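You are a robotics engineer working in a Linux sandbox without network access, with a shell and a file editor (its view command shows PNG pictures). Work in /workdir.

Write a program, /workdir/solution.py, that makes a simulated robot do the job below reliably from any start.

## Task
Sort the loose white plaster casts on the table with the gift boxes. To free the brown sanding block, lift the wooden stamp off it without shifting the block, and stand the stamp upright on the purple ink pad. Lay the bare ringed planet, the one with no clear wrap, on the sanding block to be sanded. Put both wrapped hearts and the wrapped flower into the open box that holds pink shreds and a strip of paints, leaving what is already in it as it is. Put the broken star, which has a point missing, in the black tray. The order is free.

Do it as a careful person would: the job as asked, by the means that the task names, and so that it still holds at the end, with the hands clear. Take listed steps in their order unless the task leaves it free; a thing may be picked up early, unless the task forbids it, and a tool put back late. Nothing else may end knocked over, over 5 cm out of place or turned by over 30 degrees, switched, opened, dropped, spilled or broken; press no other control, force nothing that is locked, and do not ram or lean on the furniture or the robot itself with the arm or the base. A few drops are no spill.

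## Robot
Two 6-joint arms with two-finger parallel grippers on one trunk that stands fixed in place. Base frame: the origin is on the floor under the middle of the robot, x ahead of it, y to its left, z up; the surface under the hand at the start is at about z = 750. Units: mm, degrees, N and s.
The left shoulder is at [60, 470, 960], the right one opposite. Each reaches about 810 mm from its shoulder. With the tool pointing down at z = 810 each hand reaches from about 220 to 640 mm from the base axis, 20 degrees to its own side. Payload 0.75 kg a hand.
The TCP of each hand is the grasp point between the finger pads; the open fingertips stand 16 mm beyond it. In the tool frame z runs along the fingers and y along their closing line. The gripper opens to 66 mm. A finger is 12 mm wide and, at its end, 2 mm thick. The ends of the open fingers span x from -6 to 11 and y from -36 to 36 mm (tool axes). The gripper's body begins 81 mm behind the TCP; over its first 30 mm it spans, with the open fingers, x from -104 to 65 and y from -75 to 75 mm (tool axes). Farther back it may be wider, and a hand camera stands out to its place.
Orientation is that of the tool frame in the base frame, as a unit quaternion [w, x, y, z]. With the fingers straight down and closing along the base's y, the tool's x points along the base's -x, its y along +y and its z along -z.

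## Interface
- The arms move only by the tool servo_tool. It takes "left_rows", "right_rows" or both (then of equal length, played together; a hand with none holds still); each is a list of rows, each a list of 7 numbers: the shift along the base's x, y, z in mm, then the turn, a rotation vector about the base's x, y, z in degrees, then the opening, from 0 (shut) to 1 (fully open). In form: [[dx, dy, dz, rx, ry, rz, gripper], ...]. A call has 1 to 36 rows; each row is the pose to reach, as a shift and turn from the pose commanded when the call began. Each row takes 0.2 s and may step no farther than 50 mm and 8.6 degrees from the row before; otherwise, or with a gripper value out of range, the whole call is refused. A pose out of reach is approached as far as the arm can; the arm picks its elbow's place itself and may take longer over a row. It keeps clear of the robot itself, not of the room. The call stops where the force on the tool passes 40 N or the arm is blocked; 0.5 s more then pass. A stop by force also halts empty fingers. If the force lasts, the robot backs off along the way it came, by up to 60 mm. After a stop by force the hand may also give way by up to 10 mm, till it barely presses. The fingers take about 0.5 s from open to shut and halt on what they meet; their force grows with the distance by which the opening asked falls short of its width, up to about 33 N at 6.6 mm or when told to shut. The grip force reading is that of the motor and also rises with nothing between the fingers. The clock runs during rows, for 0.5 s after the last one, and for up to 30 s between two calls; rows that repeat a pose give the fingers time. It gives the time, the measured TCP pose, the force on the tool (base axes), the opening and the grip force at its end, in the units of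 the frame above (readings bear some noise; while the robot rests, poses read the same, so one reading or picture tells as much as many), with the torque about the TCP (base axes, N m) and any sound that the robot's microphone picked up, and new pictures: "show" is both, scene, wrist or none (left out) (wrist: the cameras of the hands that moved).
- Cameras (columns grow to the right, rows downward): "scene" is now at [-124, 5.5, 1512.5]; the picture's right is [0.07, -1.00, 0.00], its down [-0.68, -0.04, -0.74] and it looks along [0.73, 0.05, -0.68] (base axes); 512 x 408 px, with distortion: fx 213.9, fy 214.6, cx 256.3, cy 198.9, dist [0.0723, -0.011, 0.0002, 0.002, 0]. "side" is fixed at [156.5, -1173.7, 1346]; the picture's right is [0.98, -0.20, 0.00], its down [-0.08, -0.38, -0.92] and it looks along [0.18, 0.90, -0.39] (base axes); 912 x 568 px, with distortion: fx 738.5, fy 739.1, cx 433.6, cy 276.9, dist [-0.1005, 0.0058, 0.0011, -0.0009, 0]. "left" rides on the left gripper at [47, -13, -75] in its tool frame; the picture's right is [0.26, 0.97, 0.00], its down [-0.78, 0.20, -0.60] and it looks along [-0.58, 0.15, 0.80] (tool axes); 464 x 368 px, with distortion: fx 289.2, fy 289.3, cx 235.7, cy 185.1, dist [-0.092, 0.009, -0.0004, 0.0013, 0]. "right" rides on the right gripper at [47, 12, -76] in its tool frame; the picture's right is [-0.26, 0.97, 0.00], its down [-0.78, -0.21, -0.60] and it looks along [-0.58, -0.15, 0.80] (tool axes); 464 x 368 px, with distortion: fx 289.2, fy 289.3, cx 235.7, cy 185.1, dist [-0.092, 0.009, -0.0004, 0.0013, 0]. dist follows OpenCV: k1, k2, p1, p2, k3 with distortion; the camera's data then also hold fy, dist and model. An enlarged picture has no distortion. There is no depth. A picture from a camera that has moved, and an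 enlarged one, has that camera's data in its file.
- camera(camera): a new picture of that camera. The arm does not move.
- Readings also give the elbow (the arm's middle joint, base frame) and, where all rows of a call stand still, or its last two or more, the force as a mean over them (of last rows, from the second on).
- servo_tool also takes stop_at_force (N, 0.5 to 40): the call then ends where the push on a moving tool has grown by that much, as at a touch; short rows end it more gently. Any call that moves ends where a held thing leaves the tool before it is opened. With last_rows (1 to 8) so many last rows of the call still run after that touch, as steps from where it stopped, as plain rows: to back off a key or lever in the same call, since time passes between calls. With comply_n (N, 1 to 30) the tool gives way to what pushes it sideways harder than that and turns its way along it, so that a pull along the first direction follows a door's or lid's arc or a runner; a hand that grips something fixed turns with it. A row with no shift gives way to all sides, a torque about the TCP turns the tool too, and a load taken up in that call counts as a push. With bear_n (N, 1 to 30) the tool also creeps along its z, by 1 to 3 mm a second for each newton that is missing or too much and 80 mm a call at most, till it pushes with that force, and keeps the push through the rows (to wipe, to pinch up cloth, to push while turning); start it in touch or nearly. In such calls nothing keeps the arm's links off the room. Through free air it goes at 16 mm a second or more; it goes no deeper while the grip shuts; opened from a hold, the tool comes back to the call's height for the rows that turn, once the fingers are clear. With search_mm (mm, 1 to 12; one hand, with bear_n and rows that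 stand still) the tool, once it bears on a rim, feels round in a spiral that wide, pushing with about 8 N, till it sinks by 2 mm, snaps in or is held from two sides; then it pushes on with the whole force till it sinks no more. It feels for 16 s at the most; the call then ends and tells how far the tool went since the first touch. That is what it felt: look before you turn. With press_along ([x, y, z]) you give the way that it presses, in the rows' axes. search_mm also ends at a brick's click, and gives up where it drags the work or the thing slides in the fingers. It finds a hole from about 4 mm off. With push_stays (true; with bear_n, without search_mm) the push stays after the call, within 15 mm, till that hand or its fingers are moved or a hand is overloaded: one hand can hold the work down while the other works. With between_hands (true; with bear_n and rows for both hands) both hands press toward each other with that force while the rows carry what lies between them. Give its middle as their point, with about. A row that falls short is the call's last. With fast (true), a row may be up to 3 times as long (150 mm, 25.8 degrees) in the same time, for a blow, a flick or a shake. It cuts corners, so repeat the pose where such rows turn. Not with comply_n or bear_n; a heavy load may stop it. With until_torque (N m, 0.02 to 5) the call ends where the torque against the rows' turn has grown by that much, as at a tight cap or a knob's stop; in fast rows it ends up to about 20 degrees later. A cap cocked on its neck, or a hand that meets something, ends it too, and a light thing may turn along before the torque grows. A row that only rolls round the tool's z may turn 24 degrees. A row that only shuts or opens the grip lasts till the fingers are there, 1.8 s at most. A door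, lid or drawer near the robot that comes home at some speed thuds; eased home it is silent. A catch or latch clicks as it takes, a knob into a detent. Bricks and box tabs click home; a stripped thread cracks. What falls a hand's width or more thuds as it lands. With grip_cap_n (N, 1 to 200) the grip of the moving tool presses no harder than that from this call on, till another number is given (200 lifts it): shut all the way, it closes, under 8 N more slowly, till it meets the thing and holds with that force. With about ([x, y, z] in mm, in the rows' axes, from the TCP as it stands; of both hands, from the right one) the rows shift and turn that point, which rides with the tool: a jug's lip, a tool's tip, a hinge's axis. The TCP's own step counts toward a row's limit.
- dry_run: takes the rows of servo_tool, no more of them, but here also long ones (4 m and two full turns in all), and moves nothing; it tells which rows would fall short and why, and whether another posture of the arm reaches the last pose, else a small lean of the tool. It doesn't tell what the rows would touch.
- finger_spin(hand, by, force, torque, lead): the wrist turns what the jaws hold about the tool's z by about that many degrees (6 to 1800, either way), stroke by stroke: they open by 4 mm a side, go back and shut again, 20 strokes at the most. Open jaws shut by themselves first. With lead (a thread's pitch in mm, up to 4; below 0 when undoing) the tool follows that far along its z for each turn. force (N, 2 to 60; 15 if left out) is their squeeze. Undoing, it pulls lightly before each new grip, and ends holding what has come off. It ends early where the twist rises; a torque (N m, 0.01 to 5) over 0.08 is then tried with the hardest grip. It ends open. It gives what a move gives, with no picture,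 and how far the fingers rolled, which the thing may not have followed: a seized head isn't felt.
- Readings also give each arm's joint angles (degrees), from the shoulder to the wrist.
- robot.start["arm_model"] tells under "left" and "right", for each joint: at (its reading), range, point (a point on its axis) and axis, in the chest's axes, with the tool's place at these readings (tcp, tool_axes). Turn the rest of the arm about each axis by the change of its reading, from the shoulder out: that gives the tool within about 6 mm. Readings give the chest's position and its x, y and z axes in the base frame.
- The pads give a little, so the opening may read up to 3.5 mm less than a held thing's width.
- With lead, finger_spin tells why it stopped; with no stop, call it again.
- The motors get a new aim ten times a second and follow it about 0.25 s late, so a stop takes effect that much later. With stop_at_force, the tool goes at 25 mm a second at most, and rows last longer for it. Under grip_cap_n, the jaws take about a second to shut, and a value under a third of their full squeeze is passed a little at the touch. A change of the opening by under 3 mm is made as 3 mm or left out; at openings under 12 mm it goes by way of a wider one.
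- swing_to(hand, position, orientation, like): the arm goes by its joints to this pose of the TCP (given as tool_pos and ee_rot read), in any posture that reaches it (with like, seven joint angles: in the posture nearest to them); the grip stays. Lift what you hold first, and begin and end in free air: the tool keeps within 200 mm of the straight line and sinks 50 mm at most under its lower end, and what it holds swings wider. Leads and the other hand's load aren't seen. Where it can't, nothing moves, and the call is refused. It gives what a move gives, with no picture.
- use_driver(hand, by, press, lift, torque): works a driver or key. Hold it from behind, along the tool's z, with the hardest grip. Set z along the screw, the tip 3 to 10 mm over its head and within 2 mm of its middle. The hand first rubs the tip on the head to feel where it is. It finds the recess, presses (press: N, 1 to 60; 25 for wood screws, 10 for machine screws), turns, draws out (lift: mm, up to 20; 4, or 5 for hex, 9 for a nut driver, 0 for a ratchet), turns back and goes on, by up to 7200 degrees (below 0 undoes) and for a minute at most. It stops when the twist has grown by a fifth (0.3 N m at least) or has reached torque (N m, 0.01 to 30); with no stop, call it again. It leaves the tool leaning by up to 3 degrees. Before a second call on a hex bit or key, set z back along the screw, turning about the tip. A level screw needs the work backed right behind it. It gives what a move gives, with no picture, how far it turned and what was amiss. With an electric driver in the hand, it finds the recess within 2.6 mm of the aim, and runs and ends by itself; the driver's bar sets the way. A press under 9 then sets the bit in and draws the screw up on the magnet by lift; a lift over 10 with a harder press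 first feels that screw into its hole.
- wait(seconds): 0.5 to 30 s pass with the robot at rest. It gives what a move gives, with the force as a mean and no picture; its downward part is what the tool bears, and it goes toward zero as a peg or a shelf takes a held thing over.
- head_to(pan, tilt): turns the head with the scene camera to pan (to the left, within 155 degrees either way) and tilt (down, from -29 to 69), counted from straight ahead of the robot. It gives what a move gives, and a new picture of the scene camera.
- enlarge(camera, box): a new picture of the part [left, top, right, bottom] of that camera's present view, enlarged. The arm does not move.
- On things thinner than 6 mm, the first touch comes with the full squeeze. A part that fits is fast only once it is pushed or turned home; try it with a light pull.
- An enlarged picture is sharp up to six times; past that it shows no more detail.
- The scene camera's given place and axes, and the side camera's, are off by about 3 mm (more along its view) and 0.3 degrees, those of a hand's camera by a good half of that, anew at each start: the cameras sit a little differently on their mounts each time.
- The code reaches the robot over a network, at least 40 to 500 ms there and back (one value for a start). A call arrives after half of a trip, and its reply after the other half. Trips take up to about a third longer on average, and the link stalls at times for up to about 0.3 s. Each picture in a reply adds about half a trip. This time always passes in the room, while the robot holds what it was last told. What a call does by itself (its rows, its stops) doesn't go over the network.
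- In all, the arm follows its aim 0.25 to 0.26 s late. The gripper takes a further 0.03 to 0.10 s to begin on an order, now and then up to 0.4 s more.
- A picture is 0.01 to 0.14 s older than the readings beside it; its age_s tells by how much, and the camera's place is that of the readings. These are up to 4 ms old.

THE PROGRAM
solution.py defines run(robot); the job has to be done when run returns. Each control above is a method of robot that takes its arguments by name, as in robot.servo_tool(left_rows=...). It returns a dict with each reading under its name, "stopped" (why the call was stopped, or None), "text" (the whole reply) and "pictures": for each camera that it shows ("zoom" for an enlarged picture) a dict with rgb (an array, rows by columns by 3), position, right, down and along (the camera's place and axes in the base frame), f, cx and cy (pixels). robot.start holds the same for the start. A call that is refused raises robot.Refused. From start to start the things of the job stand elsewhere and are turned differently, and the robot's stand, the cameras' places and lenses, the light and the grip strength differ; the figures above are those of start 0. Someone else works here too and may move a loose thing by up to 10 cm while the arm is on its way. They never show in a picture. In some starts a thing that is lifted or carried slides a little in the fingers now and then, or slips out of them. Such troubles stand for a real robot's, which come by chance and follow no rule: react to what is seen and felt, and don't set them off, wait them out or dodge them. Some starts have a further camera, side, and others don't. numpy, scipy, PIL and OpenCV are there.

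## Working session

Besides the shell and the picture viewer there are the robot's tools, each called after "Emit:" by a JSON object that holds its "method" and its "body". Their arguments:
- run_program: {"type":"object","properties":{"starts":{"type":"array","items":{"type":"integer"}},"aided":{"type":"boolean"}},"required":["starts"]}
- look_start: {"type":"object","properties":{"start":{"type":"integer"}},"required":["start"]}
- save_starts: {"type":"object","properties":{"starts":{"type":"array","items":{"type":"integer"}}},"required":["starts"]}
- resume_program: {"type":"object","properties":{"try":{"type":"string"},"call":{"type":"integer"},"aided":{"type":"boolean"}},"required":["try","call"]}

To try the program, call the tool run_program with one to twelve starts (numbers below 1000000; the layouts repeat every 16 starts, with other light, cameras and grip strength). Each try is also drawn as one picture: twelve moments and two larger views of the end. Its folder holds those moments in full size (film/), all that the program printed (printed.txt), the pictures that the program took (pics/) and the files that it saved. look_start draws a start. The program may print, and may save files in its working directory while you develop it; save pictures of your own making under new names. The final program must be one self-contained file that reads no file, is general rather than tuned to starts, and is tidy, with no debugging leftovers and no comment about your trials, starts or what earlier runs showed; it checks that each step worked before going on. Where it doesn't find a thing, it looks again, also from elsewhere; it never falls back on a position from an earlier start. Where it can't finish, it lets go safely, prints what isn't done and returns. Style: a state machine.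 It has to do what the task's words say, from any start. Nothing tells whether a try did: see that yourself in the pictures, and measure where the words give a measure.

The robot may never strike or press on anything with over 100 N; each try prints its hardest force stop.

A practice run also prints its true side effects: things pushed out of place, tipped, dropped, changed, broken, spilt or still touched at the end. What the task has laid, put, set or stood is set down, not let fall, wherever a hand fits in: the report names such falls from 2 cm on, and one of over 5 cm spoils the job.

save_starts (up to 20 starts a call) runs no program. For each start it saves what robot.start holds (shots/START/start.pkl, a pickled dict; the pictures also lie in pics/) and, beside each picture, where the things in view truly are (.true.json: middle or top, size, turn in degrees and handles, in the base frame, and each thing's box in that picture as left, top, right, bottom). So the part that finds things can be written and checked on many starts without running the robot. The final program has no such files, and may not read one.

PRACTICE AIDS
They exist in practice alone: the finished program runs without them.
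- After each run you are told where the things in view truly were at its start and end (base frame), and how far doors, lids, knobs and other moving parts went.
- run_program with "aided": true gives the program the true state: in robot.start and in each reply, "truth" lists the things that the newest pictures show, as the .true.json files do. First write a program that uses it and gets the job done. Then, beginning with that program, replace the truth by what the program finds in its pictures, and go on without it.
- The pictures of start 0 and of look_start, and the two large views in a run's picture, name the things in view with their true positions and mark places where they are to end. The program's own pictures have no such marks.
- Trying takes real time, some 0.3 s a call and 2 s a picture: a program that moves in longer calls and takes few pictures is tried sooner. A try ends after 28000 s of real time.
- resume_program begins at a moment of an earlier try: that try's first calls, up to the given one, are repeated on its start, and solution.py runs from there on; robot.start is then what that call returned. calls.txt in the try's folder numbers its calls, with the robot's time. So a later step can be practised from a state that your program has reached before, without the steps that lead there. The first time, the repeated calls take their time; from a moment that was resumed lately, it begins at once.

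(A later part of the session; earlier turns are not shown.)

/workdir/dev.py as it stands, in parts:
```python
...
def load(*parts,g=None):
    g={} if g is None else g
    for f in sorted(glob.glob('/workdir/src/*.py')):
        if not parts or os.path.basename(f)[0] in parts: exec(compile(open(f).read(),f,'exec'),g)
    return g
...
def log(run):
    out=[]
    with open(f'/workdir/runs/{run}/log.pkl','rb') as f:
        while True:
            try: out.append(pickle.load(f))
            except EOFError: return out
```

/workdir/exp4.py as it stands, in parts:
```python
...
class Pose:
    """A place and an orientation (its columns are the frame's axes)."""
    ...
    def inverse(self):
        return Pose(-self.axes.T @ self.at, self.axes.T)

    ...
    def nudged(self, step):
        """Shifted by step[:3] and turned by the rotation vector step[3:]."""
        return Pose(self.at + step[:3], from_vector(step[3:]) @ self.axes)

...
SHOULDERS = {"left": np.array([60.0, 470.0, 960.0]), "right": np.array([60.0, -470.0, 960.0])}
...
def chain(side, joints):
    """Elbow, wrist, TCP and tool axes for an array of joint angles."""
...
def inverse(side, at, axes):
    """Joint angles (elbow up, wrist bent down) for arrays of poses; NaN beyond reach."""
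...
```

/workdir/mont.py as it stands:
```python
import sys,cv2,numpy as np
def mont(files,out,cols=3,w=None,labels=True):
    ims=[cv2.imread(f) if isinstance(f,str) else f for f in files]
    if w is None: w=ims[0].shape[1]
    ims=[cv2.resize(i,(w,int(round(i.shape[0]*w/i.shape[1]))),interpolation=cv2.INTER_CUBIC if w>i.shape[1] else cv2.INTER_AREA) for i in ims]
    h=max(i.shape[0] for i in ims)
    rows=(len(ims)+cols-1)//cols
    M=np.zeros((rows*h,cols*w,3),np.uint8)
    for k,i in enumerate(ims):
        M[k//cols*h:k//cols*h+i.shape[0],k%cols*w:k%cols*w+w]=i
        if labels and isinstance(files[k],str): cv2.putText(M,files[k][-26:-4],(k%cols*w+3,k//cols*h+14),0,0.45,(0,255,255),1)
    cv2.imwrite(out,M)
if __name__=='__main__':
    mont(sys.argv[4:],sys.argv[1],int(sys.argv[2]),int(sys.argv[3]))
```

Emit:
{"method": "run_program", "body": {"starts": [0,1,2,3], "aided": true}}

```text
start 0: the program ran to its end; ended at 156 s after 99 calls; force stops 2, the hardest at 40 N; side effects: stock flower is still touched; picture: runs/008_start0/film.png
truly, at the start (base frame, mm): stamp middle [364.0, -120.0, 820.0], turned -90.0 degrees; ink pad middle [360.0, -26.0, 757.0], turned 0.0 degrees; wrapped plaster heart middle [355.0, 420.0, 760.0], turned -169.0 degrees; sample box top [332.0, 229.0, 753.0], turned -88.0 degrees; wrapped plaster flower middle [366.0, 571.0, 761.0], turned -17.0 degrees; wrapped plaster heart middle [363.0, 60.0, 793.0], turned -90.0 degrees; plaster planet middle [365.0, -200.0, 761.0], turned 0.0 degrees; sanding block middle [365.0, -120.0, 766.0], turned -90.0 degrees; broken plaster star middle [325.0, -375.0, 759.0], turned 80.0 degrees; black tray top [503.0, -286.0, 754.0], turned 65.0 degrees; sample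 box tuck flap middle [426.0, 232.0, 928.0], turned to 59.0 degrees (shut 0.0, open 90.0); sample box lid middle [406.0, 231.0, 855.0], turned to 115.0 degrees (shut 0.0, open 150.0); green paint pot lid middle [359.0, 216.0, 797.0], turned to -0.0 degrees (shut 0.0, open 160.0); yellow paint pot lid middle [358.0, 245.0, 797.0], turned to -0.0 degrees (shut 0.0, open 160.0); orange paint pot lid middle [359.0, 188.0, 797.0], turned to -0.0 degrees (shut 0.0, open 160.0); brown paint pot lid middle [357.0, 274.0, 797.0], turned to -0.0 degrees (shut 0.0, open 160.0)
truly, at the end (base frame, mm): stamp middle [364.0, -120.0, 820.0], turned -90.0 degrees; ink pad middle [360.0, -26.0, 757.0], turned 0.0 degrees; wrapped plaster heart middle [355.0, 420.0, 760.0], turned -169.0 degrees; sample box top [332.0, 229.0, 753.0], turned -88.0 degrees; wrapped plaster flower middle [375.0, 582.0, 763.0], turned -36.0 degrees; wrapped plaster heart middle [363.0, 60.0, 793.0], turned -90.0 degrees; plaster planet middle [365.0, -200.0, 761.0], turned 0.0 degrees; sanding block middle [365.0, -120.0, 766.0], turned -90.0 degrees; broken plaster star middle [325.0, -375.0, 759.0], turned 80.0 degrees; black tray top [503.0, -286.0, 754.0], turned 65.0 degrees; gift box middle [544.0, 550.0, 779.0], turned 1.0 degrees; gift box middle [545.0, 545.0, 836.0], turned 1.0 degrees; gift box lid middle [545.0, 529.0, 852.0], turned to -0.0 degrees (shut 0.0, open 150.0); gift box lid middle [548.0, 650.0, 796.0], turned to -0.0 degrees (shut 0.0, open 150.0); gift box middle [548.0, 666.0, 779.0], turned 1.0 degrees; gift box middle [555.0, 547.0, 892.0], turned 1.0 degrees
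truly, parts that move: sample box tuck flap turns from 0 (shut) to 90 (open) degrees: 59 at the start, 59 to 59 on the way, 59 at the end; sample box lid turns from 0 (shut) to 150 (open) degrees: 115 at the start, 115 to 115 on the way, 115 at the end; green paint pot lid turns from 0 (shut) to 160 (open) degrees: -0 at the start, -0 to -0 on the way, -0 at the end; yellow paint pot lid turns from 0 (shut) to 160 (open) degrees: -0 at the start, -0 to -0 on the way, -0 at the end; orange paint pot lid turns from 0 (shut) to 160 (open) degrees: -0 at the start, -0 to -0 on the way, -0 at the end; brown paint pot lid turns from 0 (shut) to 160 (open) degrees: -0 at the start, -0 to -0 on the way, -0 at the end; gift box lid turns from 0 (shut) to 150 (open) degrees: -0 at the start, -0 to -0 on the way, -0 at the end; gift box lid turns from 0 (shut) to 150 (open) degrees: -0 at the start, -0 to -0 on the way, -0 at the end
  0.1  0.4  0.4] gap 65.9
    down gap 65.9 [([364.0, 576.0, 760.0], -14.0, 0)] tcp [359.5 591.3 775.4] call 50
    shut gap 59.7 [([364.0, 576.0, 760.0], -14.0, 0)] tcp [356.9 590.7 774.5] call 52
    lifted [51.6, 51.6, 51.6] gap 51.6 [([366.0, 576.0, 761.0], -13.0, 1)] tcp [363.6 578.  776.4] call 57
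    full gap 50.0 [([366.0, 576.0, 761.0], -13.0, 1)] tcp [363.6 577.8 776.8] call 59
  !! call 60 time_s: 95.7 stopped in row 3 (left hand): the force on the tool passed its limit at 40 N (the readings are from after the stop); the commanded pose is now the measured one
trouble the left arm was stopped: stopped in row 3 (left hand): the force on the tool passed its limit at 40 N (the readings are from after the stop); the commanded pose is now the measured one
flower across 150 cap 8
MOVE flower: left y-135 l-32 c0 q5=23 room21 turn0 TUG slot None cost6 to [366. 579. 750.]
  aim shift [ 2. -1.] turn 2 score 0.57 pics 6 cal [-0.7  0.3 -0.2  2.2 -0.8  0.8 -1.7 -0.1  1.9]
  down miss [ 0.9  0.2 -0.1 -0.3 -0.1  0.4] gap 65.9
    down gap 65.9 [([366.0, 577.0, 760.0], -15.0, 0)] tcp [363.1 572.  766.2] call 68
    shut gap 53.2 [([366.0, 576.0, 760.0], -17.0, 0)] tcp [364.3 573.1 766.2] call 70
    lifted [53.2, 53.2, 53.2] gap 53.2 [([361.0, 573.0, 771.0], -17.0, 1)] tcp [359.  569.9 776.6] call 75
    full gap 52.4 [([361.0, 572.0, 771.0], -17.0, 1)] tcp [359.1 569.3 776.6] call 77
    after gap 65.9 [([366.0, 576.0, 760.0], -17.0, 0)] tcp [341.1 550.9 831.3] call 81
flower across 0 cap 8
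MOVE flower: left y73 l40 c-8 q5=37 room9 turn0 TUG slot None cost12 to [368. 577. 750.]
  aim shift [ 0.5 -3. ] turn -5 score 0.66 pics 7 cal [-0.5  0.4 -0.2  2.1 -0.8  1.1 -1.  -1.4  1.5]
  down miss [ 3.2  2.2  4.9  0.5 -0.4 -0.6] gap 65.9
    down gap 65.9 [([368.0, 579.0, 760.0], -31.0, 0)] tcp [368.1 571.4 773.1] call 89
    shut gap 55.9 [([368.0, 580.0, 760.0], -32.0, 0)] tcp [364.9 574.9 772. ] call 91
    lifted [49.1, 48.9, 48.3] gap 48.3 [([368.0, 577.0, 762.0], -40.0, 4)] tcp [361.1 568.4 778.2] call 96
    full gap 44.3 [([369.0, 577.0, 763.0], -38.0, 6)] tcp [360.6 568.6 779.9] call 98
  !! call 99 time_s: 155.8 stopped in row 3 (left hand): the force on the tool passed its limit at 40 N (the readings are from after the stop); the commanded pose is now the measured one
trouble the left arm was stopped: stopped in row 3 (left hand): the force on the tool passed its limit at 40 N (the readings are from after the stop); the commanded pose is now the measured one

start 1: the program ran to its end; ended at 147 s after 100 calls; force stops 1, the hardest at 40 N; side effects: stock flower is still touched; picture: runs/008_start1/film.png
truly, at the start (base frame, mm): stamp middle [414.0, -270.0, 820.0], turned -90.0 degrees; ink pad middle [410.0, -176.0, 757.0], turned 0.0 degrees; wrapped plaster heart middle [389.0, 250.0, 760.0], turned 93.0 degrees; sample box top [382.0, 79.0, 753.0], turned -88.0 degrees; wrapped plaster flower middle [398.0, 396.0, 760.0], turned 115.0 degrees; wrapped plaster heart middle [413.0, -90.0, 793.0], turned -90.0 degrees; plaster planet middle [415.0, -350.0, 761.0], turned 0.0 degrees; sanding block middle [415.0, -270.0, 766.0], turned -90.0 degrees; broken plaster star middle [393.0, -463.0, 759.0], turned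 -129.0 degrees; black tray top [530.0, -420.0, 754.0], turned -89.0 degrees; sample box tuck flap middle [476.0, 82.0, 928.0], turned to 59.0 degrees (shut 0.0, open 90.0); sample box lid middle [456.0, 81.0, 855.0], turned to 115.0 degrees (shut 0.0, open 150.0); gift box lid middle [596.0, -234.0, 909.0], turned to -0.0 degrees (shut 0.0, open 150.0); gift box middle [597.0, -218.0, 892.0], turned -2.0 degrees; green paint pot lid middle [409.0, 66.0, 797.0], turned to -0.0 degrees (shut 0.0, open 160.0); orange paint pot lid middle [409.0, 38.0, 797.0], turned to -0.0 degrees (shut 0.0, open 160.0)
truly, at the end (base frame, mm): stamp middle [414.0, -270.0, 820.0], turned -90.0 degrees; ink pad middle [410.0, -176.0, 757.0], turned 0.0 degrees; wrapped plaster heart middle [389.0, 250.0, 760.0], turned 93.0 degrees; sample box top [382.0, 79.0, 753.0], turned -88.0 degrees; wrapped plaster flower middle [422.0, 388.0, 760.0], turned 93.0 degrees; wrapped plaster heart middle [413.0, -90.0, 793.0], turned -90.0 degrees; plaster planet middle [415.0, -350.0, 761.0], turned 0.0 degrees; sanding block middle [415.0, -270.0, 766.0], turned -90.0 degrees; broken plaster star middle [393.0, -463.0, 759.0], turned -129.0 degrees; black tray top [530.0, -420.0, 754.0], turned -89.0 degrees; gift box middle [588.0, 397.0, 779.0], turned 1.0 degrees; gift box lid middle [589.0, 381.0, 796.0], turned to -0.0 degrees (shut 0.0, open 150.0); gift box middle [589.0, 392.0, 836.0], turned 2.0 degrees; gift box lid middle [590.0, 377.0, 852.0], turned to -0.0 degrees (shut 0.0, open 150.0); gift box middle [586.0, 281.0, 779.0], turned 1.0 degrees; gift box lid middle [591.0, 498.0, 796.0], turned to -0.0 degrees (shut 0.0, open 150.0)
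truly, parts that move: sample box tuck flap turns from 0 (shut) to 90 (open) degrees: 59 at the start, 59 to 59 on the way, 59 at the end; sample box lid turns from 0 (shut) to 150 (open) degrees: 115 at the start, 115 to 115 on the way, 115 at the end; gift box lid turns from 0 (shut) to 150 (open) degrees: -0 at the start, -0 to -0 on the way, -0 at the end; green paint pot lid turns from 0 (shut) to 160 (open) degrees: -0 at the start, -0 to -0 on the way, -0 at the end; orange paint pot lid turns from 0 (shut) to 160 (open) degrees: -0 at the start, -0 to -0 on the way, -0 at the end; gift box lid turns from 0 (shut) to 150 (open) degrees: -0 at the start, -0 to -0 on the way, -0 at the end; gift box lid turns from 0 (shut) to 150 (open) degrees: -0 at the start, -0 to -0 on the way, -0 at the end; gift box lid turns from 0 (shut) to 150 (open) degrees: -0 at the start, -0 to -0 on the way, -0 at the end
], 114.0, 0)] tcp [392.7 398.9 841.8] call 42
flower across 30 cap 8
MOVE flower: left y-126 l-16 c0 q5=31 room10 turn0 TUG slot None cost1 to [398.5 400.  750. ]
  aim shift [-1.  -2.5] turn 0 score 0.70 pics 5 cal [-0.9  1.  -0.3  1.1 -1.   1.8 -4.2  2.6  4.8]
  down miss [ 2.  -0.9  0.8 -0.  -0.6  0.1] gap 65.5
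    down gap 65.5 [([402.0, 397.0, 760.0], 114.0, 0)] tcp [396.2 392.  769.1] call 49
    shut gap 53.6 [([404.0, 395.0, 760.0], 115.0, 0)] tcp [398.  392.5 768.9] call 51
    lifted [53.6, 53.6, 53.6] gap 53.6 [([396.0, 396.0, 769.0], 114.0, 2)] tcp [390.3 393.9 777.9] call 56
    full gap 52.9 [([395.0, 396.0, 769.0], 114.0, 2)] tcp [389.7 394.  778.2] call 58
    after gap 65.8 [([404.0, 394.0, 760.0], 114.0, 0)] tcp [388.9 383.6 838.7] call 62
flower across 90 cap 8
MOVE flower: left y-66 l32 c0 q5=33 room15 turn0 TUG slot None cost4 to [399.5 394.5 750. ]
  aim shift [-0.5  2. ] turn 3 score 0.87 pics 6 cal [-0.7  0.8  0.7  1.5 -2.   1.6 -1.  -0.6  7.4]
  down miss [ 1.5  0.1  1.   0.1 -0.4 -0.2] gap 66.0
    down gap 66.0 [([404.0, 394.0, 760.0], 114.0, 0)] tcp [398.5 400.3 770. ] call 69
    shut gap 43.2 [([407.0, 394.0, 761.0], 115.0, 0)] tcp [400.2 399.3 770. ] call 71
    lifted [43.2, 43.2, 43.2] gap 43.2 [([398.0, 395.0, 770.0], 115.0, 1)] tcp [392.4 400.5 779.9] call 76
    full gap 42.6 [([398.0, 395.0, 771.0], 115.0, 1)] tcp [392.1 400.4 779.7] call 78
    after gap 65.5 [([406.0, 395.0, 760.0], 115.0, 0)] tcp [379.2 440.3 824.5] call 82
flower across 60 cap 8
MOVE flower: left y85 l16 c-8 q5=35 room9 turn0 TUG slot None cost6 to [401.  397.5 750. ]
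  aim shift [ 0.5 -1.5] turn -2 score 0.61 pics 7 cal [-0.6  0.8  0.5  1.3 -1.7  1.4 -2.5 -1.5  7.4]
  down miss [ 1.1 -1.9  4.6 -0.1 -0.5  0.1] gap 66.0
    down gap 66.0 [([406.0, 395.0, 760.0], 115.0, 0)] tcp [400.8 393.4 774.2] call 90
    shut gap 64.6 [([406.0, 395.0, 760.0], 115.0, 0)] tcp [400.8 393.5 773.9] call 92
    lifted [32.4, 22.5, 15.9] gap 15.9 [([416.0, 388.0, 760.0], 98.0, 0)] tcp [404.8 396.  786.5] call 97
    full gap 0.0 [([421.0, 388.0, 760.0], 93.0, 0)] tcp [404.9 395.4 788. ] call 99
  !! call 100 time_s: 147.3 stopped in row 4 (left hand): the force on the tool passed its limit at 40 N (the readings are from after the stop); the commanded pose is now the measured one
trouble the left arm was stopped: stopped in row 4 (left hand): the force on the tool passed its limit at 40 N (the readings are from after the stop); the commanded pose is now the measured one

start 2: the program ran to its end; ended at 148 s after 98 calls; force stops 0; side effects: none; picture: runs/008_start2/film.png
truly, at the start (base frame, mm): stamp middle [364.0, -170.0, 820.0], turned -90.0 degrees; ink pad middle [360.0, -76.0, 757.0], turned 0.0 degrees; wrapped plaster heart middle [326.0, 345.0, 760.0], turned -167.0 degrees; sample box top [332.0, 179.0, 753.0], turned -88.0 degrees; wrapped plaster flower middle [353.0, 487.0, 760.0], turned -155.0 degrees; wrapped plaster heart middle [363.0, 10.0, 793.0], turned -90.0 degrees; plaster planet middle [365.0, -250.0, 761.0], turned 0.0 degrees; sanding block middle [365.0, -170.0, 766.0], turned -90.0 degrees; broken plaster star middle [337.0, -335.0, 759.0], turned -176.0 degrees; black tray top [501.0, -329.0, 754.0], turned 88.0 degrees; sample box tuck flap middle [426.0, 182.0, 928.0], turned to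 59.0 degrees (shut 0.0, open 90.0); sample box lid middle [406.0, 181.0, 855.0], turned to 115.0 degrees (shut 0.0, open 150.0); orange paint pot lid middle [359.0, 138.0, 797.0], turned to -0.0 degrees (shut 0.0, open 160.0); green paint pot lid middle [359.0, 166.0, 797.0], turned to -0.0 degrees (shut 0.0, open 160.0); pink paint pot lid middle [360.0, 109.0, 797.0], turned to -0.0 degrees (shut 0.0, open 160.0); yellow paint pot lid middle [358.0, 195.0, 797.0], turned to -0.0 degrees (shut 0.0, open 160.0)
truly, at the end (base frame, mm): stamp middle [364.0, -170.0, 820.0], turned -90.0 degrees; ink pad middle [360.0, -76.0, 757.0], turned 0.0 degrees; wrapped plaster heart middle [326.0, 345.0, 760.0], turned -167.0 degrees; sample box top [332.0, 179.0, 753.0], turned -88.0 degrees; wrapped plaster flower middle [353.0, 487.0, 760.0], turned -155.0 degrees; wrapped plaster heart middle [363.0, 10.0, 793.0], turned -90.0 degrees; plaster planet middle [406.0, -258.0, 761.0], turned -8.0 degrees; sanding block middle [365.0, -170.0, 766.0], turned -90.0 degrees; broken plaster star middle [308.0, -341.0, 759.0], turned -173.0 degrees; black tray top [501.0, -329.0, 754.0], turned 88.0 degrees; brush tray middle [501.0, -329.0, 762.0], turned 87.0 degrees; card offcut middle [400.0, -450.0, 751.0], turned -90.0 degrees; gift box lid middle [546.0, -134.0, 909.0], turned to -0.0 degrees (shut 0.0, open 150.0); gift box middle [547.0, -118.0, 892.0], turned -2.0 degrees; gift box middle [553.0, -107.0, 836.0], turned -178.0 degrees; gift box lid middle [552.0, -111.0, 796.0], turned to -0.0 degrees (shut 0.0, open 150.0)
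truly, parts that move: sample box tuck flap turns from 0 (shut) to 90 (open) degrees: 59 at the start, 59 to 59 on the way, 59 at the end; sample box lid turns from 0 (shut) to 150 (open) degrees: 115 at the start, 115 to 115 on the way, 115 at the end; orange paint pot lid turns from 0 (shut) to 160 (open) degrees: -0 at the start, -0 to -0 on the way, -0 at the end; green paint pot lid turns from 0 (shut) to 160 (open) degrees: -0 at the start, -0 to -0 on the way, -0 at the end; pink paint pot lid turns from 0 (shut) to 160 (open) degrees: -0 at the start, -0 to -0 on the way, -0 at the end; yellow paint pot lid turns from 0 (shut) to 160 (open) degrees: -0 at the start, -0 to -0 on the way, -0 at the end; gift box lid turns from 0 (shut) to 150 (open) degrees: -0 at the start, -0 to -0 on the way, -0 at the end; gift box lid turns from 0 (shut) to 150 (open) degrees: -0 at the start, -0 to -0 on the way, -0 at the end
hut gap 41.4 [([337.0, -339.0, 759.0], -178.0, 0)] tcp [ 339.5 -334.2  770.4] call 30
    lifted [41.4, 41.4, 41.4] gap 41.4 [([328.0, -341.0, 769.0], -179.0, 1)] tcp [ 330.6 -336.4  780.2] call 35
    full gap 41.2 [([327.0, -341.0, 769.0], -179.0, 1)] tcp [ 330.  -336.1  780.3] call 37
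    after gap 60.1 [([335.0, -339.0, 759.0], -179.0, 0)] tcp [ 328.  -334.7  840.9] call 41
star across 0 cap 8
MOVE broken star: right y91 l0 c0 q5=30 room42 turn0 TUG slot None cost1 to [ 329.5 -339.5  750. ]
  aim shift [0. 0.] turn 0 score 0.74 pics 5 cal [ 0.2 -0.1  0.5  1.5 -0.1  0.3 -0.4  1.1  1.3]
  down miss [ 2.2  0.9  1.5  0.  -0.3  0.2] gap 63.1
    down gap 63.1 [([335.0, -339.0, 759.0], -179.0, 0)] tcp [ 331.6 -332.1  771. ] call 48
    shut gap 52.8 [([339.0, -343.0, 759.0], -169.0, 0)] tcp [ 334.3 -330.2  771.4] call 50
    lifted [0.0, 0.0, 0.0] gap 0.0 [([329.0, -345.0, 759.0], -173.0, 0)] tcp [ 326.1 -335.9  782.7] call 55
    full gap 0.0 [([329.0, -345.0, 759.0], -173.0, 0)] tcp [ 325.9 -335.9  782.7] call 57
    after gap 62.2 [([308.0, -341.0, 759.0], -173.0, 0)] tcp [ 335.8 -338.   848.4] call 61
planet across 90 cap 8
MOVE planet: right y0 l8 c8 q5=19 room2 turn0 TUG slot None cost19 to [ 361.  -248.5  750. ]
  aim shift [-0.9  0. ] turn -1 score 0.55 pics 6 cal [-0.1 -0.2  0.6  1.2 -0.4 -0.1 -0.5  2.5  1.7]
  down miss [ 0.7  0.5 -0.1  0.  -0.2 -0.1] gap 29.1
    down gap 29.1 [([365.0, -250.0, 761.0], 0.0, 1)] tcp [ 331.5 -249.2  769.5] call 68
    shut gap 0.0 [([404.0, -257.0, 761.0], -8.0, 0)] tcp [ 333.6 -248.3  770.1] call 70
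    lifted [0.0, 0.0, 0.0] gap 0.0 [([404.0, -257.0, 761.0], -8.0, 0)] tcp [ 328.6 -281.7  769.3] call 75
    after gap 29.0 [([404.0, -257.0, 761.0], -8.0, 0)] tcp [ 309.7 -291.   836.8] call 78
planet across 90 cap 8
MOVE planet: right y-8 l-16 c8 q5=56 room6 turn0 TUG slot None cost10 to [ 399.1 -255.5  750. ]
  aim shift [1.9 0.5] turn 2 score 0.51 pics 7 cal [-0.4  0.   0.3  1.2 -0.2 -0.4 -2.5  3.1  1.4]
  down miss [-1.9  0.1  1.5 -0.3  0.2  0.4] gap 60.3
    down gap 60.3 [([404.0, -257.0, 761.0], -8.0, 0)] tcp [ 404.6 -257.   769.7] call 85
    shut gap 45.6 [([404.0, -261.0, 761.0], -8.0, 0)] tcp [ 404.5 -260.4  768.5] call 87
    lifted [45.5, 45.5, 45.5] gap 45.5 [([408.0, -258.0, 771.0], -9.0, 1)] tcp [ 408.7 -256.6  778.8] call 92
    full gap 44.9 [([408.0, -257.0, 772.0], -9.0, 1)] tcp [ 408.8 -256.5  779.5] call 94
    after gap 60.1 [([406.0, -258.0, 761.0], -8.0, 0)] tcp [ 418.1 -269.2  837.1] call 98

start 3: the program crashed; ended at 0 s after 0 calls; force stops 0; side effects: none; picture: runs/008_start3/film.png
truly, at the start (base frame, mm): stamp middle [414.0, -320.0, 820.0], turned -90.0 degrees; ink pad middle [410.0, -226.0, 757.0], turned 0.0 degrees; wrapped plaster heart middle [395.0, 223.0, 760.0], turned -158.0 degrees; sample box top [382.0, 29.0, 753.0], turned -88.0 degrees; wrapped plaster flower middle [402.0, 331.0, 760.0], turned -78.0 degrees; wrapped plaster heart middle [413.0, -140.0, 793.0], turned -90.0 degrees; plaster planet middle [415.0, -400.0, 761.0], turned 0.0 degrees; sanding block middle [415.0, -320.0, 766.0], turned -90.0 degrees; broken plaster star middle [399.0, -502.0, 759.0], turned 21.0 degrees; black tray top [554.0, -472.0, 754.0], turned 165.0 degrees; sample box tuck flap middle [476.0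, 32.0, 928.0], turned to 59.0 degrees (shut 0.0, open 90.0); sample box lid middle [456.0, 31.0, 855.0], turned to 115.0 degrees (shut 0.0, open 150.0); orange paint pot lid middle [409.0, -12.0, 797.0], turned to -0.0 degrees (shut 0.0, open 160.0); green paint pot lid middle [409.0, 16.0, 797.0], turned to -0.0 degrees (shut 0.0, open 160.0); pink paint pot lid middle [410.0, -41.0, 797.0], turned to -0.0 degrees (shut 0.0, open 160.0); yellow paint pot lid middle [408.0, 45.0, 797.0], turned to -0.0 degrees (shut 0.0, open 160.0)
truly, at the end (base frame, mm): stamp middle [414.0, -320.0, 820.0], turned -90.0 degrees; ink pad middle [410.0, -226.0, 757.0], turned 0.0 degrees; wrapped plaster heart middle [395.0, 223.0, 760.0], turned -158.0 degrees; sample box top [382.0, 29.0, 753.0], turned -88.0 degrees; wrapped plaster flower middle [402.0, 331.0, 760.0], turned -78.0 degrees; wrapped plaster heart middle [413.0, -140.0, 793.0], turned -90.0 degrees; plaster planet middle [415.0, -400.0, 761.0], turned 0.0 degrees; sanding block middle [415.0, -320.0, 766.0], turned -90.0 degrees; broken plaster star middle [399.0, -502.0, 759.0], turned 21.0 degrees; black tray top [554.0, -472.0, 754.0], turned 165.0 degrees; sample box tuck flap middle [476.0, 32.0, 928.0], turned to 59.0 degrees (shut 0.0, open 90.0); sample box lid middle [456.0, 31.0, 855.0], turned to 115.0 degrees (shut 0.0, open 150.0); orange paint pot lid middle [409.0, -12.0, 797.0], turned to -0.0 degrees (shut 0.0, open 160.0); green paint pot lid middle [409.0, 16.0, 797.0], turned to -0.0 degrees (shut 0.0, open 160.0); pink paint pot lid middle [410.0, -41.0, 797.0], turned to -0.0 degrees (shut 0.0, open 160.0); yellow paint pot lid middle [408.0, 45.0, 797.0], turned to -0.0 degrees (shut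 0.0, open 160.0)
truly, parts that move: sample box tuck flap turns from 0 (shut) to 90 (open) degrees: 59 at the start, 59 to 59 on the way, 59 at the end; sample box lid turns from 0 (shut) to 150 (open) degrees: 115 at the start, 115 to 115 on the way, 115 at the end; orange paint pot lid turns from 0 (shut) to 160 (open) degrees: -0 at the start, -0 to -0 on the way, -0 at the end; green paint pot lid turns from 0 (shut) to 160 (open) degrees: -0 at the start, -0 to -0 on the way, -0 at the end; pink paint pot lid turns from 0 (shut) to 160 (open) degrees: -0 at the start, -0 to -0 on the way, -0 at the end; yellow paint pot lid turns from 0 (shut) to 160 (open) degrees: -0 at the start, -0 to -0 on the way, -0 at the end
layout 3
  r = _umath_linalg.det(a, signature=signature)
Traceback (most recent call last):
  File "solution.py", line 1376, in run
    job.run()
    ~~~~~~~^^
  File "solution.py", line 1110, in run
    state = state()
  File "solution.py", line 1120, in begin
    arm.run(joint_path(arm.side, [arm.joints, *arm.joints_for([above, PARKED[arm.side]])], 28))
            ~~~~~~~~~~^^^^^^^^^^^^^^^^^^^^^^^^^^^^^^^^^^^^^^^^^^^^^^^^^^^^^^^^^^^^^^^^^^^^^^^^
  File "solution.py", line 905, in joint_path
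    turn = np.linalg.norm(to_vector(axes[1:] @ np.swapaxes(axes[:-1], 1, 2)), axis=1).max() * 20
                          ~~~~~~~~~^^^^^^^^^^^^^^^^^^^^^^^^^^^^^^^^^^^^^^^^^
  File "solution.py", line 42, in to_vector
    return Rotation.from_matrix(matrix).as_rotvec(degrees=True)
           ~~~~~~~~~~~~~~~~~~~~^^^^^^^^
  File "scipy/spatial/transform/_rotation.pyx", line 1159, in scipy.spatial.transform._rotation.Rotation.from_matrix
numpy.linalg.LinAlgError: SVD did not converge
```

```bash
cd /workdir; head -24 runs/008_start0/printed.txt | cut -c1-200; echo; head -12 runs/008_start1/printed.txt | cut -c1-200; echo;  head -8 runs/008_start2/printed.txt | cut -c1-200; python3 mont.py v/a.png 3 464 runs/008_start0/pics/0[2-9]?_zoom.png runs/008_start1/pics/0[2-9]?_zoom.png runs/008_start2/pics/0[2-9]?_zoom.png; python3 - <<'EOF'
import pickle
for s in range(16):
    d=pickle.load(open(f'/workdir/shots/{s}/start.pkl','rb'))
    print(s,d['left_tool_pos'],d['left_joint angles'],d['right_tool_pos'],d['right_joint angles'])
EOF
```

```text
layout 0
scene: box 330 229 750 y1 s1.00; block 360 -119 750 y90 s0.90; pad 357 -26 750 y0 s0.86; sponge 362 60 750 y90 s0.79; tray 498 -284 750 y63 s0.51; stamp 360 -119 781 y89 s0.60; star 318 -370 750 y80 s
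flower across 90 cap 8
MOVE flower: left y163 l-32 c0 q5=26 room11 turn0 TUG slot None cost5 to [368.5 571.5 750. ]
  aim shift [1.5 1.5] turn 7 score 0.51 pics 4 cal [-0.6 -0.4  0.4  2.1 -1.3  1.4  0.  -0.2  3.3]
  down miss [ 4.   2.1  2.4  0.8 -0.5 -0.7] gap 65.9
    down gap 65.9 [([366.0, 571.0, 761.0], -17.0, 1)] tcp [365.7 576.6 768.7] call 29
    shut gap 42.4 [([367.0, 577.0, 761.0], -15.0, 1)] tcp [367.5 575.5 768.2] call 31
    lifted [42.4, 42.4, 42.4] gap 42.4 [([358.0, 575.0, 769.0], -14.0, 1)] tcp [359.  573.4 776.5] call 36
    full gap 41.9 [([356.0, 574.0, 768.0], -14.0, 1)] tcp [356.9 573.5 775.8] call 38
    after gap 65.9 [([364.0, 576.0, 760.0], -14.0, 0)] tcp [331.8 578.  830.4] call 42
flower across 30 cap 8
MOVE flower: left y-74 l40 c8 q5=54 room8 turn0 TUG slot None cost13 to [368. 578. 750.]
  aim shift [-2.  1.] turn -1 score 0.78 pics 5 cal [-1.3 -0.1 -0.   2.6 -1.4  0.1 -1.7  3.4  3.1]
  down miss [-3.5  7.1  7.2  0.1  0.4  0.4] gap 65.9
    down gap 65.9 [([364.0, 576.0, 760.0], -14.0, 0)] tcp [359.5 591.3 775.4] call 50
    shut gap 59.7 [([364.0, 576.0, 760.0], -14.0, 0)] tcp [356.9 590.7 774.5] call 52
    lifted [51.6, 51.6, 51.6] gap 51.6 [([366.0, 576.0, 761.0], -13.0, 1)] tcp [363.6 578.  776.4] call 57
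    full gap 50.0 [([366.0, 576.0, 761.0], -13.0, 1)] tcp [363.6 577.8 776.8] call 59
  !! call 60 time_s: 95.7 stopped in row 3 (left hand): the force on the tool passed its limit at 40 N (the readings are from after the stop); the commanded pose is now the measured one
trouble the left arm was stopped: stopped in row 3 (left hand): the force on the tool passed its limit at 40 N (the readings are from after the stop); the commanded pose is now the measured one
flower across 150 cap 8
MOVE flower: left y-135 l-32 c0 q5=23 room21 turn0 TUG slot None cost6 to [366. 579. 750.]
  aim shift [ 2. -1.] turn 2 score 0.57 pics 6 cal [-0.7  0.3 -0.2  2.2 -0.8  0.8 -1.7 -0.1  1.9]

layout 1
scene: box 376 80 750 y1 s1.00; block 410 -266 750 y-90 s0.80; pad 405 -174 750 y0 s0.80; sponge 408 -88 750 y-90 s0.78; tray 524 -416 750 y90 s0.69; stamp 408 -268 781 y89 s0.57; flower 392 396 750 y
flower across 150 cap 8
MOVE flower: left y175 l-8 c0 q5=25 room23 turn0 TUG slot None cost2 to [392. 396. 750.]
  aim shift [2.5 3. ] turn 0 score 0.74 pics 4 cal [-0.7  0.4  0.2  1.4 -1.   2.1 -2.6  1.2  4.8]
  down miss [ 0.9  0.1 -0.  -0.2 -0.1  0.1] gap 66.0
    down gap 66.0 [([398.0, 396.0, 760.0], 115.0, 0)] tcp [391.3 399.4 769. ] call 29
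    shut gap 53.4 [([399.0, 399.0, 760.0], 114.0, 0)] tcp [391.2 401.6 768.3] call 31
    lifted [53.4, 53.4, 53.4] gap 53.4 [([395.0, 396.0, 771.0], 114.0, 0)] tcp [387.3 399.  779.6] call 36
    full gap 52.4 [([394.0, 396.0, 772.0], 114.0, 1)] tcp [386.6 398.3 779.8] call 38
    after gap 65.5 [([402.0, 397.0, 760.0], 114.0, 0)] tcp [392.7 398.9 841.8] call 42
flower across 30 cap 8

layout 2
scene: box 329 179 750 y1 s1.00; block 359 -168 750 y90 s0.87; pad 355 -75 750 y0 s0.84; sponge 360 11 750 y90 s0.80; tray 494 -326 750 y86 s0.67; stamp 358 -169 781 y88 s0.54; star 332 -336 750 y-177
star across 90 cap 8
MOVE broken star: right y4 l0 c0 q5=31 room24 turn0 TUG slot None cost1 to [ 331.5 -336.   750. ]
  aim shift [0.  0.5] turn 1 score 0.84 pics 4 cal [ 0.3 -0.2  0.5  1.5 -0.2  0.1 -0.3  0.6  1.7]
  down miss [ 3.4  1.6  0.9  0.  -0.3 -0.1] gap 60.1
    down gap 60.1 [([337.0, -335.0, 759.0], -176.0, 0)] tcp [ 337.4 -333.7  770.4] call 28
    shut gap 41.4 [([337.0, -339.0, 759.0], -178.0, 0)] tcp [ 339.5 -334.2  770.4] call 30
0 [349.4, 230.6, 991.0] [39.6, 4.7, 0.0, 97.4, 0.0, 78.4, 39.5] [340.0, -98.0, 1037.1] [53.0, 22.3, 0.0, 63.5, 0.0, 94.9, 52.9]
1 [285.3, 54.4, 1075.2] [61.5, 25.7, 0.0, 50.6, 0.0, 104.5, 61.4] [333.7, -298.4, 981.4] [32.2, -4.4, 0.0, 110.3, -0.1, 74.6, 32.1]
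2 [321.9, 147.8, 1004.5] [50.9, 12.0, 0.0, 85.1, 0.0, 83.8, 50.9] [329.7, -128.7, 1033.0] [51.7, 15.5, 0.0, 74.6, 0.0, 90.6, 51.6]
3 [353.8, -7.4, 954.0] [58.4, 49.5, 0.0, 32.1, 0.0, 99.2, 58.3] [403.9, -342.1, 1009.9] [20.4, 2.4, 0.0, 96.7, 0.1, 81.4, 20.2]
4 [283.7, 61.6, 1082.9] [61.3, 24.4, 0.0, 51.4, 0.0, 105.1, 61.2] [306.1, -178.4, 1085.5] [49.8, 5.1, 0.0, 78.8, 0.0, 96.8, 49.8]
5 [352.8, 23.4, 954.4] [56.7, 39.5, 0.0, 50.4, 0.1, 90.9, 56.6] [366.4, -319.4, 1045.1] [26.2, -2.9, 0.0, 96.3, -0.1, 87.3, 26.1]
6 [363.5, 208.3, 1048.1] [40.8, 8.5, 0.0, 81.5, -0.1, 90.7, 40.8] [374.6, -186.0, 987.8] [42.1, 13.9, 0.0, 85.6, 0.0, 81.2, 41.9]
7 [347.4, 68.6, 1003.2] [54.4, 28.7, 0.0, 59.7, 0.0, 92.3, 54.4] [414.2, -352.6, 1046.9] [18.3, 3.1, 0.0, 88.8, 0.1, 88.7, 18.1]
8 [343.2, 87.2, 1027.7] [53.5, 24.8, 0.0, 61.4, 0.1, 94.7, 53.3] [323.0, -145.6, 1057.0] [51.0, 12.0, 0.0, 75.0, -0.1, 93.7, 50.9]
9 [349.1, 55.8, 985.3] [55.1, 31.7, 0.0, 58.2, 0.1, 91.1, 54.9] [434.7, -369.4, 1032.3] [15.1, 6.0, 0.0, 87.8, -0.1, 86.8, 14.9]
10 [328.1, 133.7, 1027.4] [51.4, 14.5, 0.0, 77.1, 0.0, 89.2, 51.3] [262.7, -122.6, 1074.4] [59.7, 9.0, 0.0, 75.8, 0.0, 95.8, 59.6]
11 [284.7, 56.8, 1063.3] [61.4, 24.5, 0.0, 55.0, 0.0, 101.4, 61.4] [344.9, -237.2, 1072.0] [39.3, 2.1, 0.0, 85.2, 0.0, 93.3, 39.2]
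12 [285.4, 52.2, 1062.4] [61.6, 25.5, 0.0, 53.5, 0.1, 101.8, 61.5] [316.8, -158.2, 1066.3] [50.6, 9.2, 0.0, 77.1, -0.1, 94.3, 50.4]
13 [325.4, 140.7, 1055.2] [51.2, 13.1, 0.0, 73.8, 0.0, 93.8, 51.0] [321.5, -148.1, 1023.0] [50.8, 11.4, 0.0, 82.4, 0.1, 86.9, 50.8]
14 [351.1, 227.8, 1019.1] [39.8, 4.5, 0.0, 92.2, 0.0, 83.9, 39.7] [276.6, -87.8, 1077.2] [60.5, 17.3, 0.0, 63.5, 0.0, 100.0, 60.4]
15 [370.1, 194.4, 980.4] [41.6, 12.5, 0.0, 89.0, 0.1, 79.1, 41.5] [315.9, -158.8, 1041.5] [50.5, 8.9, 0.0, 82.2, 0.2, 89.6, 50.5]
```

View /workdir/v/a.png

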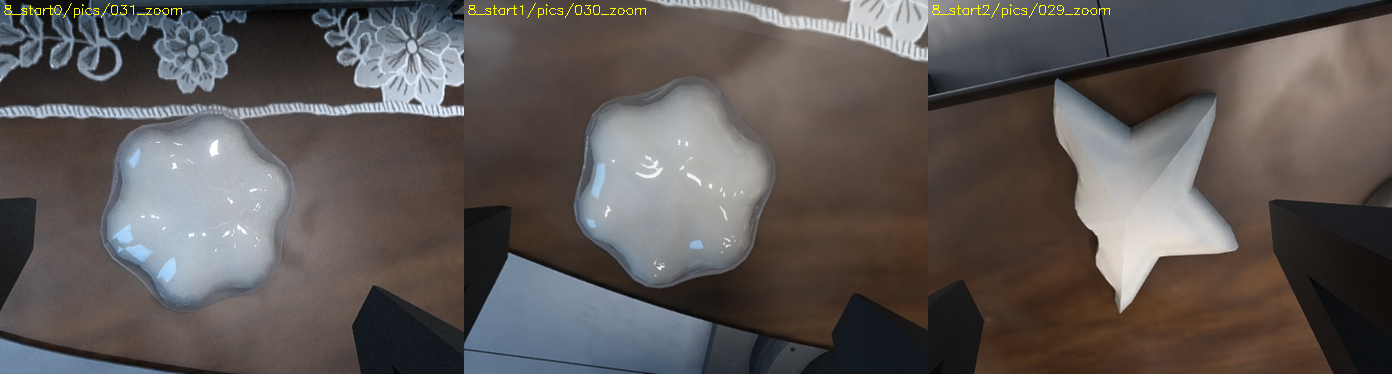

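```bash
cd /workdir; cat > t8.py <<'EOF'
from dev import *
load('a','b','c','d','e','f','g',g=globals())
np.set_printoptions(precision=2,suppress=True,linewidth=200)
def meas(r,side):
    w,x,y,z=r[side+'_ee_rot']; return Pose(np.array(r[side+'_tool_pos'],float),Rotation.from_quat([x,y,z,w]).as_matrix())
def series(run,side):
    s=int(run.split('start')[1]); st=pickle.load(open(f'shots/{s%16}/start.pkl','rb'))
    cmd=None; out=[]; last=None; seg=0
    for n,name,o,r in log(run):
        if side+'_tool_pos' not in r: continue
        m=meas(r,side)
        if name=='servo_tool' and side+'_rows' in o:
            rows=np.array(o[side+'_rows'])[:,:6]
            if cmd is None: cmd=last if last is not None else meas(st,side)
            P=[cmd]+[cmd.nudged(x) for x in rows]; Q=inverse(side,np.array([p.at for p in P]),np.array([p.axes for p in P]))
            cmd=P[-1]
            if r['stopped'] or 'short' in r['text']: cmd=m; seg+=1
            elif np.abs(rows).max()>0: out.append(dict(n=n,seg=seg,Q=Q,q=inverse(side,m.at,m.axes),q0=None if last is None else inverse(side,last.at,last.axes),f=r[side+'_force']))
        last=m
    return out
if __name__=='__main__':
  for run,side in [('008_start2','right'),('008_start1','left')]:
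    print(run)
    for d in series(run,side):
        if d['q0'] is None: continue
        e,w,t,_=chain(side,d['q']); S=SHOULDERS[side]; rad=lambda p:np.hypot(*(p-S)[:2])*np.sign((p-S)[0])
        print('%3d'%d['n'],'r %4.0f %4.0f %4.0f'%(rad(e),rad(w),rad(t)),'dq',(d['q']-d['q0'])[:3].round(1),'last',(d['Q'][-1]-d['Q'][-3])[:3].round(1),'lag',d['Q'][-1]-d['q'],d['f'])
EOF
python3 t8.py
```

```text
008_start2
  2 r  -66  233  234 dq [-64.3 -39.2  34.7] last [-3.4 -2.   2.2] lag [ 0.85 -0.9   1.46 -1.32 -1.48  0.39] [10.3, -1.4, 6.2]
 15 r   46  318  303 dq [36.5 21.1  7.8] last [4.  2.4 0.8] lag [ 0.53  1.37  0.25 -0.31 -0.46  0.5 ] [1.1, 0.3, 6.8]
 17 r   -1  249  279 dq [ 0.6 -8.7 17.9] last [ 0.1 -0.9  1.9] lag [ 1.02 -0.15  0.9  -1.96 -2.38  2.31] [11.0, 6.0, -1.2]
 19 r   27  277  285 dq [ 9.7  5.2 -5.5] last [ 0.4  0.2 -0.2] lag [-0.44  1.75 -0.54  0.54 -0.63 -0.74] [-7.2, -6.6, -0.8]
 23 r   90  299  298 dq [-7.9 11.9  0.5] last [-0.6  1.1  0. ] lag [ 0.22  1.96 -0.39 -0.91 -0.48  0.81] [2.3, 2.2, 6.8]
 26 r  127  304  303 dq [-0.4  7.6  0.5] last [-0.1  1.3 -0.1] lag [ 0.25  2.05 -0.68 -1.   -0.64  1.01] [-3.1, -0.5, 4.9]
 27 r  153  310  312 dq [-0.1  5.5 -1. ] last [-0.   0.9 -0.1] lag [ 0.15  1.91 -1.25 -1.03 -0.57  0.9 ] [-8.3, -3.2, 7.0]
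 31 r  143  307  306 dq [ 0.2 -2.2  0.8] last [ 0.1 -1.2  0.3] lag [ 0.6   0.17 -0.56 -1.15  0.12  1.52] [9.6, 4.0, -11.2]
 38 r  153  309  311 dq [-0.3  2.2 -0.7] last [-0.1  1.1 -0.2] lag [ 0.29  1.85 -1.24 -1.17 -0.52  1.08] [-9.3, -3.5, 8.0]
 40 r   89  301  303 dq [  0.7 -13.1  -0.3] last [ 0.1 -1.4 -0.2] lag [ 0.48  0.23 -1.06 -0.83 -0.16  1.1 ] [0.7, -0.8, -10.4]
 44 r   90  301  302 dq [-1.3  0.2 -0.1] last [-0.1 -0.   0.1] lag [ 0.57  0.96  0.45 -1.64 -2.43  1.6 ] [-3.0, -0.4, 4.8]
 46 r  126  301  301 dq [1.  7.1 2. ] last [0.1 1.3 0.1] lag [ 0.83  1.25  0.67 -2.43 -2.69  2.97] [2.4, 0.9, 6.9]
 47 r  150  305  307 dq [ 0.5  5.1 -0.6] last [ 0.1  0.9 -0.1] lag [ 0.81  1.51 -0.06 -2.9  -2.91  3.34] [-8.2, -4.8, 5.8]
 51 r  140  302  300 dq [-0.5 -2.1  1. ] last [-0.1 -1.1  0.3] lag [ 0.69 -0.25  0.51 -2.5  -2.57  3.11] [3.9, 2.7, -6.6]
 58 r  141  306  314 dq [ 0.1  0.9 -1.2] last [ 0.1  1.4 -0.4] lag [ 1.01  3.37  0.12 -2.67 -3.61  3.13] [-15.0, -10.1, 33.5]
 60 r   82  300  308 dq [ -1.4 -11.5  -1.2] last [-0.2 -1.3 -0.3] lag [ 0.68 -0.88  0.56 -1.97 -2.36  2.27] [0.0, 0.0, -10.7]
 64 r   88  288  328 dq [13.4  1.4  3.6] last [0.7 0.1 0.1] lag [ 0.23  2.01 -0.74 -0.4  -0.11  0.64] [2.2, 0.9, 5.6]
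 66 r  131  305  344 dq [-0.3  8.7 -2.1] last [-0.   1.4 -0.4] lag [ 0.03  1.79 -1.47 -0.63 -0.08  0.69] [-8.6, -5.7, 5.1]
 67 r  158  312  352 dq [-0.   5.7 -1.2] last [-0.   0.9 -0.3] lag [-0.12  1.81 -1.66  0.04  0.21 -0.27] [-7.7, -5.1, 6.3]
 71 r  149  293  330 dq [-4.6 -2.1  4.5] last [-1.1 -0.5  1. ] lag [ 0.22  0.16 -0.8  -1.75 -0.1   1.75] [9.1, 7.6, -8.9]
 77 r   73  272  309 dq [  0.3 -15.1   2.2] last [ 0.  -1.6  0.1] lag [ 0.58  0.26 -0.37 -1.64 -0.04  1.85] [9.2, 6.1, -7.2]
 81 r  194  441  409 dq [-11.6  25.6 -39.4] last [-1.9  4.2 -6.6] lag [ 0.16  1.34 -1.41 -0.22  0.47  0.05] [-13.4, -4.5, 1.8]
 83 r  213  441  408 dq [1.8 4.8 1.3] last [0.3 0.8 0.1] lag [ 0.3   1.44 -0.93 -0.45  0.26 -0.05] [2.1, 0.5, 5.3]
 84 r  224  439  406 dq [0.7 2.9 0.6] last [0.1 0.5 0. ] lag [ 0.15  1.73 -1.02 -0.14 -0.24 -0.1 ] [5.1, 0.4, 11.7]
 88 r  221  441  407 dq [ 0.1 -0.7 -0.7] last [ 0.1 -0.7 -0.2] lag [ 0.39 -0.64 -1.7  -0.33  0.55  0.07] [-1.9, -1.2, -9.0]
 95 r  223  439  407 dq [0.  0.8 0.8] last [0.1 0.6 0.3] lag [ 0.42  1.6  -1.02 -0.36  0.02  0.39] [3.8, 0.8, 5.3]
 97 r  197  446  411 dq [-2.1 -6.9 -3.3] last [-0.2 -0.7 -0.4] lag [ 0.25 -0.8  -1.24 -0.91  0.14  0.77] [-1.0, 0.3, -9.1]
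008_start1
 15 r   92  370  354 dq [-36.5  30.   -3.2] last [-3.3  2.8 -0.4] lag [-0.76  1.46 -0.72  0.65 -0.9  -1.08] [-12.0, 5.5, -0.6]
 17 r   74  328  330 dq [-7.5 -3.6 13.6] last [-0.6 -0.3  1.2] lag [-0.03  0.23 -0.06 -0.1  -0.94 -0.16] [12.5, -7.8, -1.1]
 19 r   50  301  330 dq [ 9.  -4.5  5.6] last [ 0.4 -0.3  0.4] lag [-1.09 -0.14  0.41  1.78 -1.99 -2.19] [6.7, -2.3, -5.4]
 23 r   78  310  335 dq [5.2 5.2 0.8] last [0.5 0.4 0.1] lag [-0.3   0.8   1.49  0.35 -3.78 -0.37] [1.5, -1.2, 7.0]
 24 r  101  315  338 dq [4.9 4.7 0.7] last [ 0.5  0.5 -0. ] lag [ 0.67  1.16  0.97 -1.99 -3.19  2.38] [-4.6, -0.2, 3.6]
 27 r  134  313  338 dq [0.1 6.6 2.2] last [0.  1.2 0.2] lag [ 0.61  1.59  0.69 -2.34 -3.38  2.34] [3.2, -1.0, 5.8]
 28 r  159  314  341 dq [0.1 5.3 0.1] last [ 0.   0.9 -0. ] lag [ 0.47  1.61  0.58 -2.56 -3.12  2.68] [3.8, -0.7, 5.9]
 32 r  150  313  337 dq [-0.5 -2.1  0.1] last [-0.2 -1.2  0. ] lag [ 0.22 -0.32  0.61 -2.55 -2.75  2.67] [10.0, -0.9, -11.0]
 39 r  158  316  342 dq [ 0.2  2.1 -0.7] last [ 0.1  1.1 -0.1] lag [ 0.51  1.47 -0.03 -2.38 -3.7   2.54] [-10.3, 2.1, 6.0]
 41 r  100  312  341 dq [ -0.3 -12.1  -1.3] last [-0.  -1.3 -0.3] lag [ 0.35 -0.54  0.21 -2.36 -2.8   2.51] [-1.4, 0.6, -10.4]
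 45 r  116  326  340 dq [-10.5   3.2  -2.5] last [-0.9  0.3 -0.2] lag [-0.54  1.08  0.43  2.27 -2.78 -2.77] [-11.1, 6.6, 0.9]
 47 r  147  326  341 dq [1.1 6.4 1.2] last [0.2 1.2 0. ] lag [-0.39  1.48  1.03  3.81 -3.15 -4.17] [2.0, -2.9, 5.9]
 48 r  169  329  346 dq [ 0.5  5.  -0.3] last [ 0.1  0.9 -0.1] lag [-0.18  1.57 -0.04  3.77 -2.79 -4.03] [-8.0, 1.7, 6.6]
 52 r  162  329  341 dq [-0.4 -1.8  0.5] last [-0.1 -1.1  0.3] lag [-0.41 -0.59  1.1   3.04 -2.79 -3.45] [11.9, -3.9, -11.5]
 59 r  169  330  348 dq [ 0.2  1.7 -0.5] last [ 0.1  1.  -0.1] lag [-0.15  1.4   0.22  3.66 -2.93 -4.08] [-6.1, 2.2, 5.7]
 61 r  114  326  340 dq [ -1.9 -11.6  -0.7] last [-0.2 -1.2 -0.2] lag [-0.61 -0.78  0.52  2.02 -2.82 -2.16] [-1.6, 2.0, -9.5]
 65 r  118  285  325 dq [36.7  0.8 10.3] last [2.4 0.1 0.6] lag [-0.66  1.19  0.92 -2.94 -2.75  2.64] [4.2, 0.1, 5.3]
 67 r  152  290  344 dq [-4.6  7.  -0.7] last [-0.8  1.2 -0.2] lag [-1.14  1.29  0.11 -4.55 -2.64  4.11] [-9.7, 0.7, 5.4]
 68 r  174  295  356 dq [-3.4  4.9 -1.3] last [-0.6  0.9 -0.3] lag [-1.11  1.53 -0.15 -4.87 -2.17  4.13] [-8.3, 2.9, 11.6]
 72 r  164  292  350 dq [ 0.4 -2.4  0.8] last [ 0.1 -1.3  0.2] lag [-1.08 -0.35  0.57 -4.12 -2.13  3.41] [10.7, 1.1, -11.0]
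 79 r  174  295  356 dq [-0.4  2.4 -1. ] last [-0.1  1.2 -0.4] lag [-1.21  1.4  -0.27 -4.87 -2.35  4.34] [-11.0, 2.4, 8.6]
 81 r  115  279  328 dq [  8.4 -12.7   3.6] last [ 1.  -1.4  0.2] lag [-0.9  -0.34  0.85 -3.13 -2.4   2.84] [11.4, 1.4, -6.7]
 85 r   51  273  268 dq [-21.6 -12.5  -2. ] last [-1.2  0.2 -0.5] lag [-1.17  2.02 -0.77  0.97 -1.12 -1.59] [-12.2, 1.3, -1.1]
 86 r  127  337  343 dq [-18.8  15.1 -11.5] last [ 1.1  4.1 -1.7] lag [ 0.56  1.53 -1.16 -0.63 -1.13  0.37] [-10.1, 3.7, 3.4]
 88 r  154  334  346 dq [3.  5.7 1.7] last [0.5 1.  0.1] lag [ 0.58  1.66 -0.56 -1.08 -1.16  1.21] [2.3, -1.4, 6.2]
 89 r  171  335  352 dq [ 1.8  3.6 -0.1] last [ 0.3  0.7 -0.1] lag [ 0.77  2.46 -1.71 -0.93 -1.32  1.19] [-16.4, 1.3, 17.5]
 93 r  166  336  351 dq [ 0.6 -1.  -0.2] last [ 0.1 -0.7  0. ] lag [ 0.36  0.15 -1.44 -1.14 -0.18  0.85] [-2.0, 0.9, -8.7]
```

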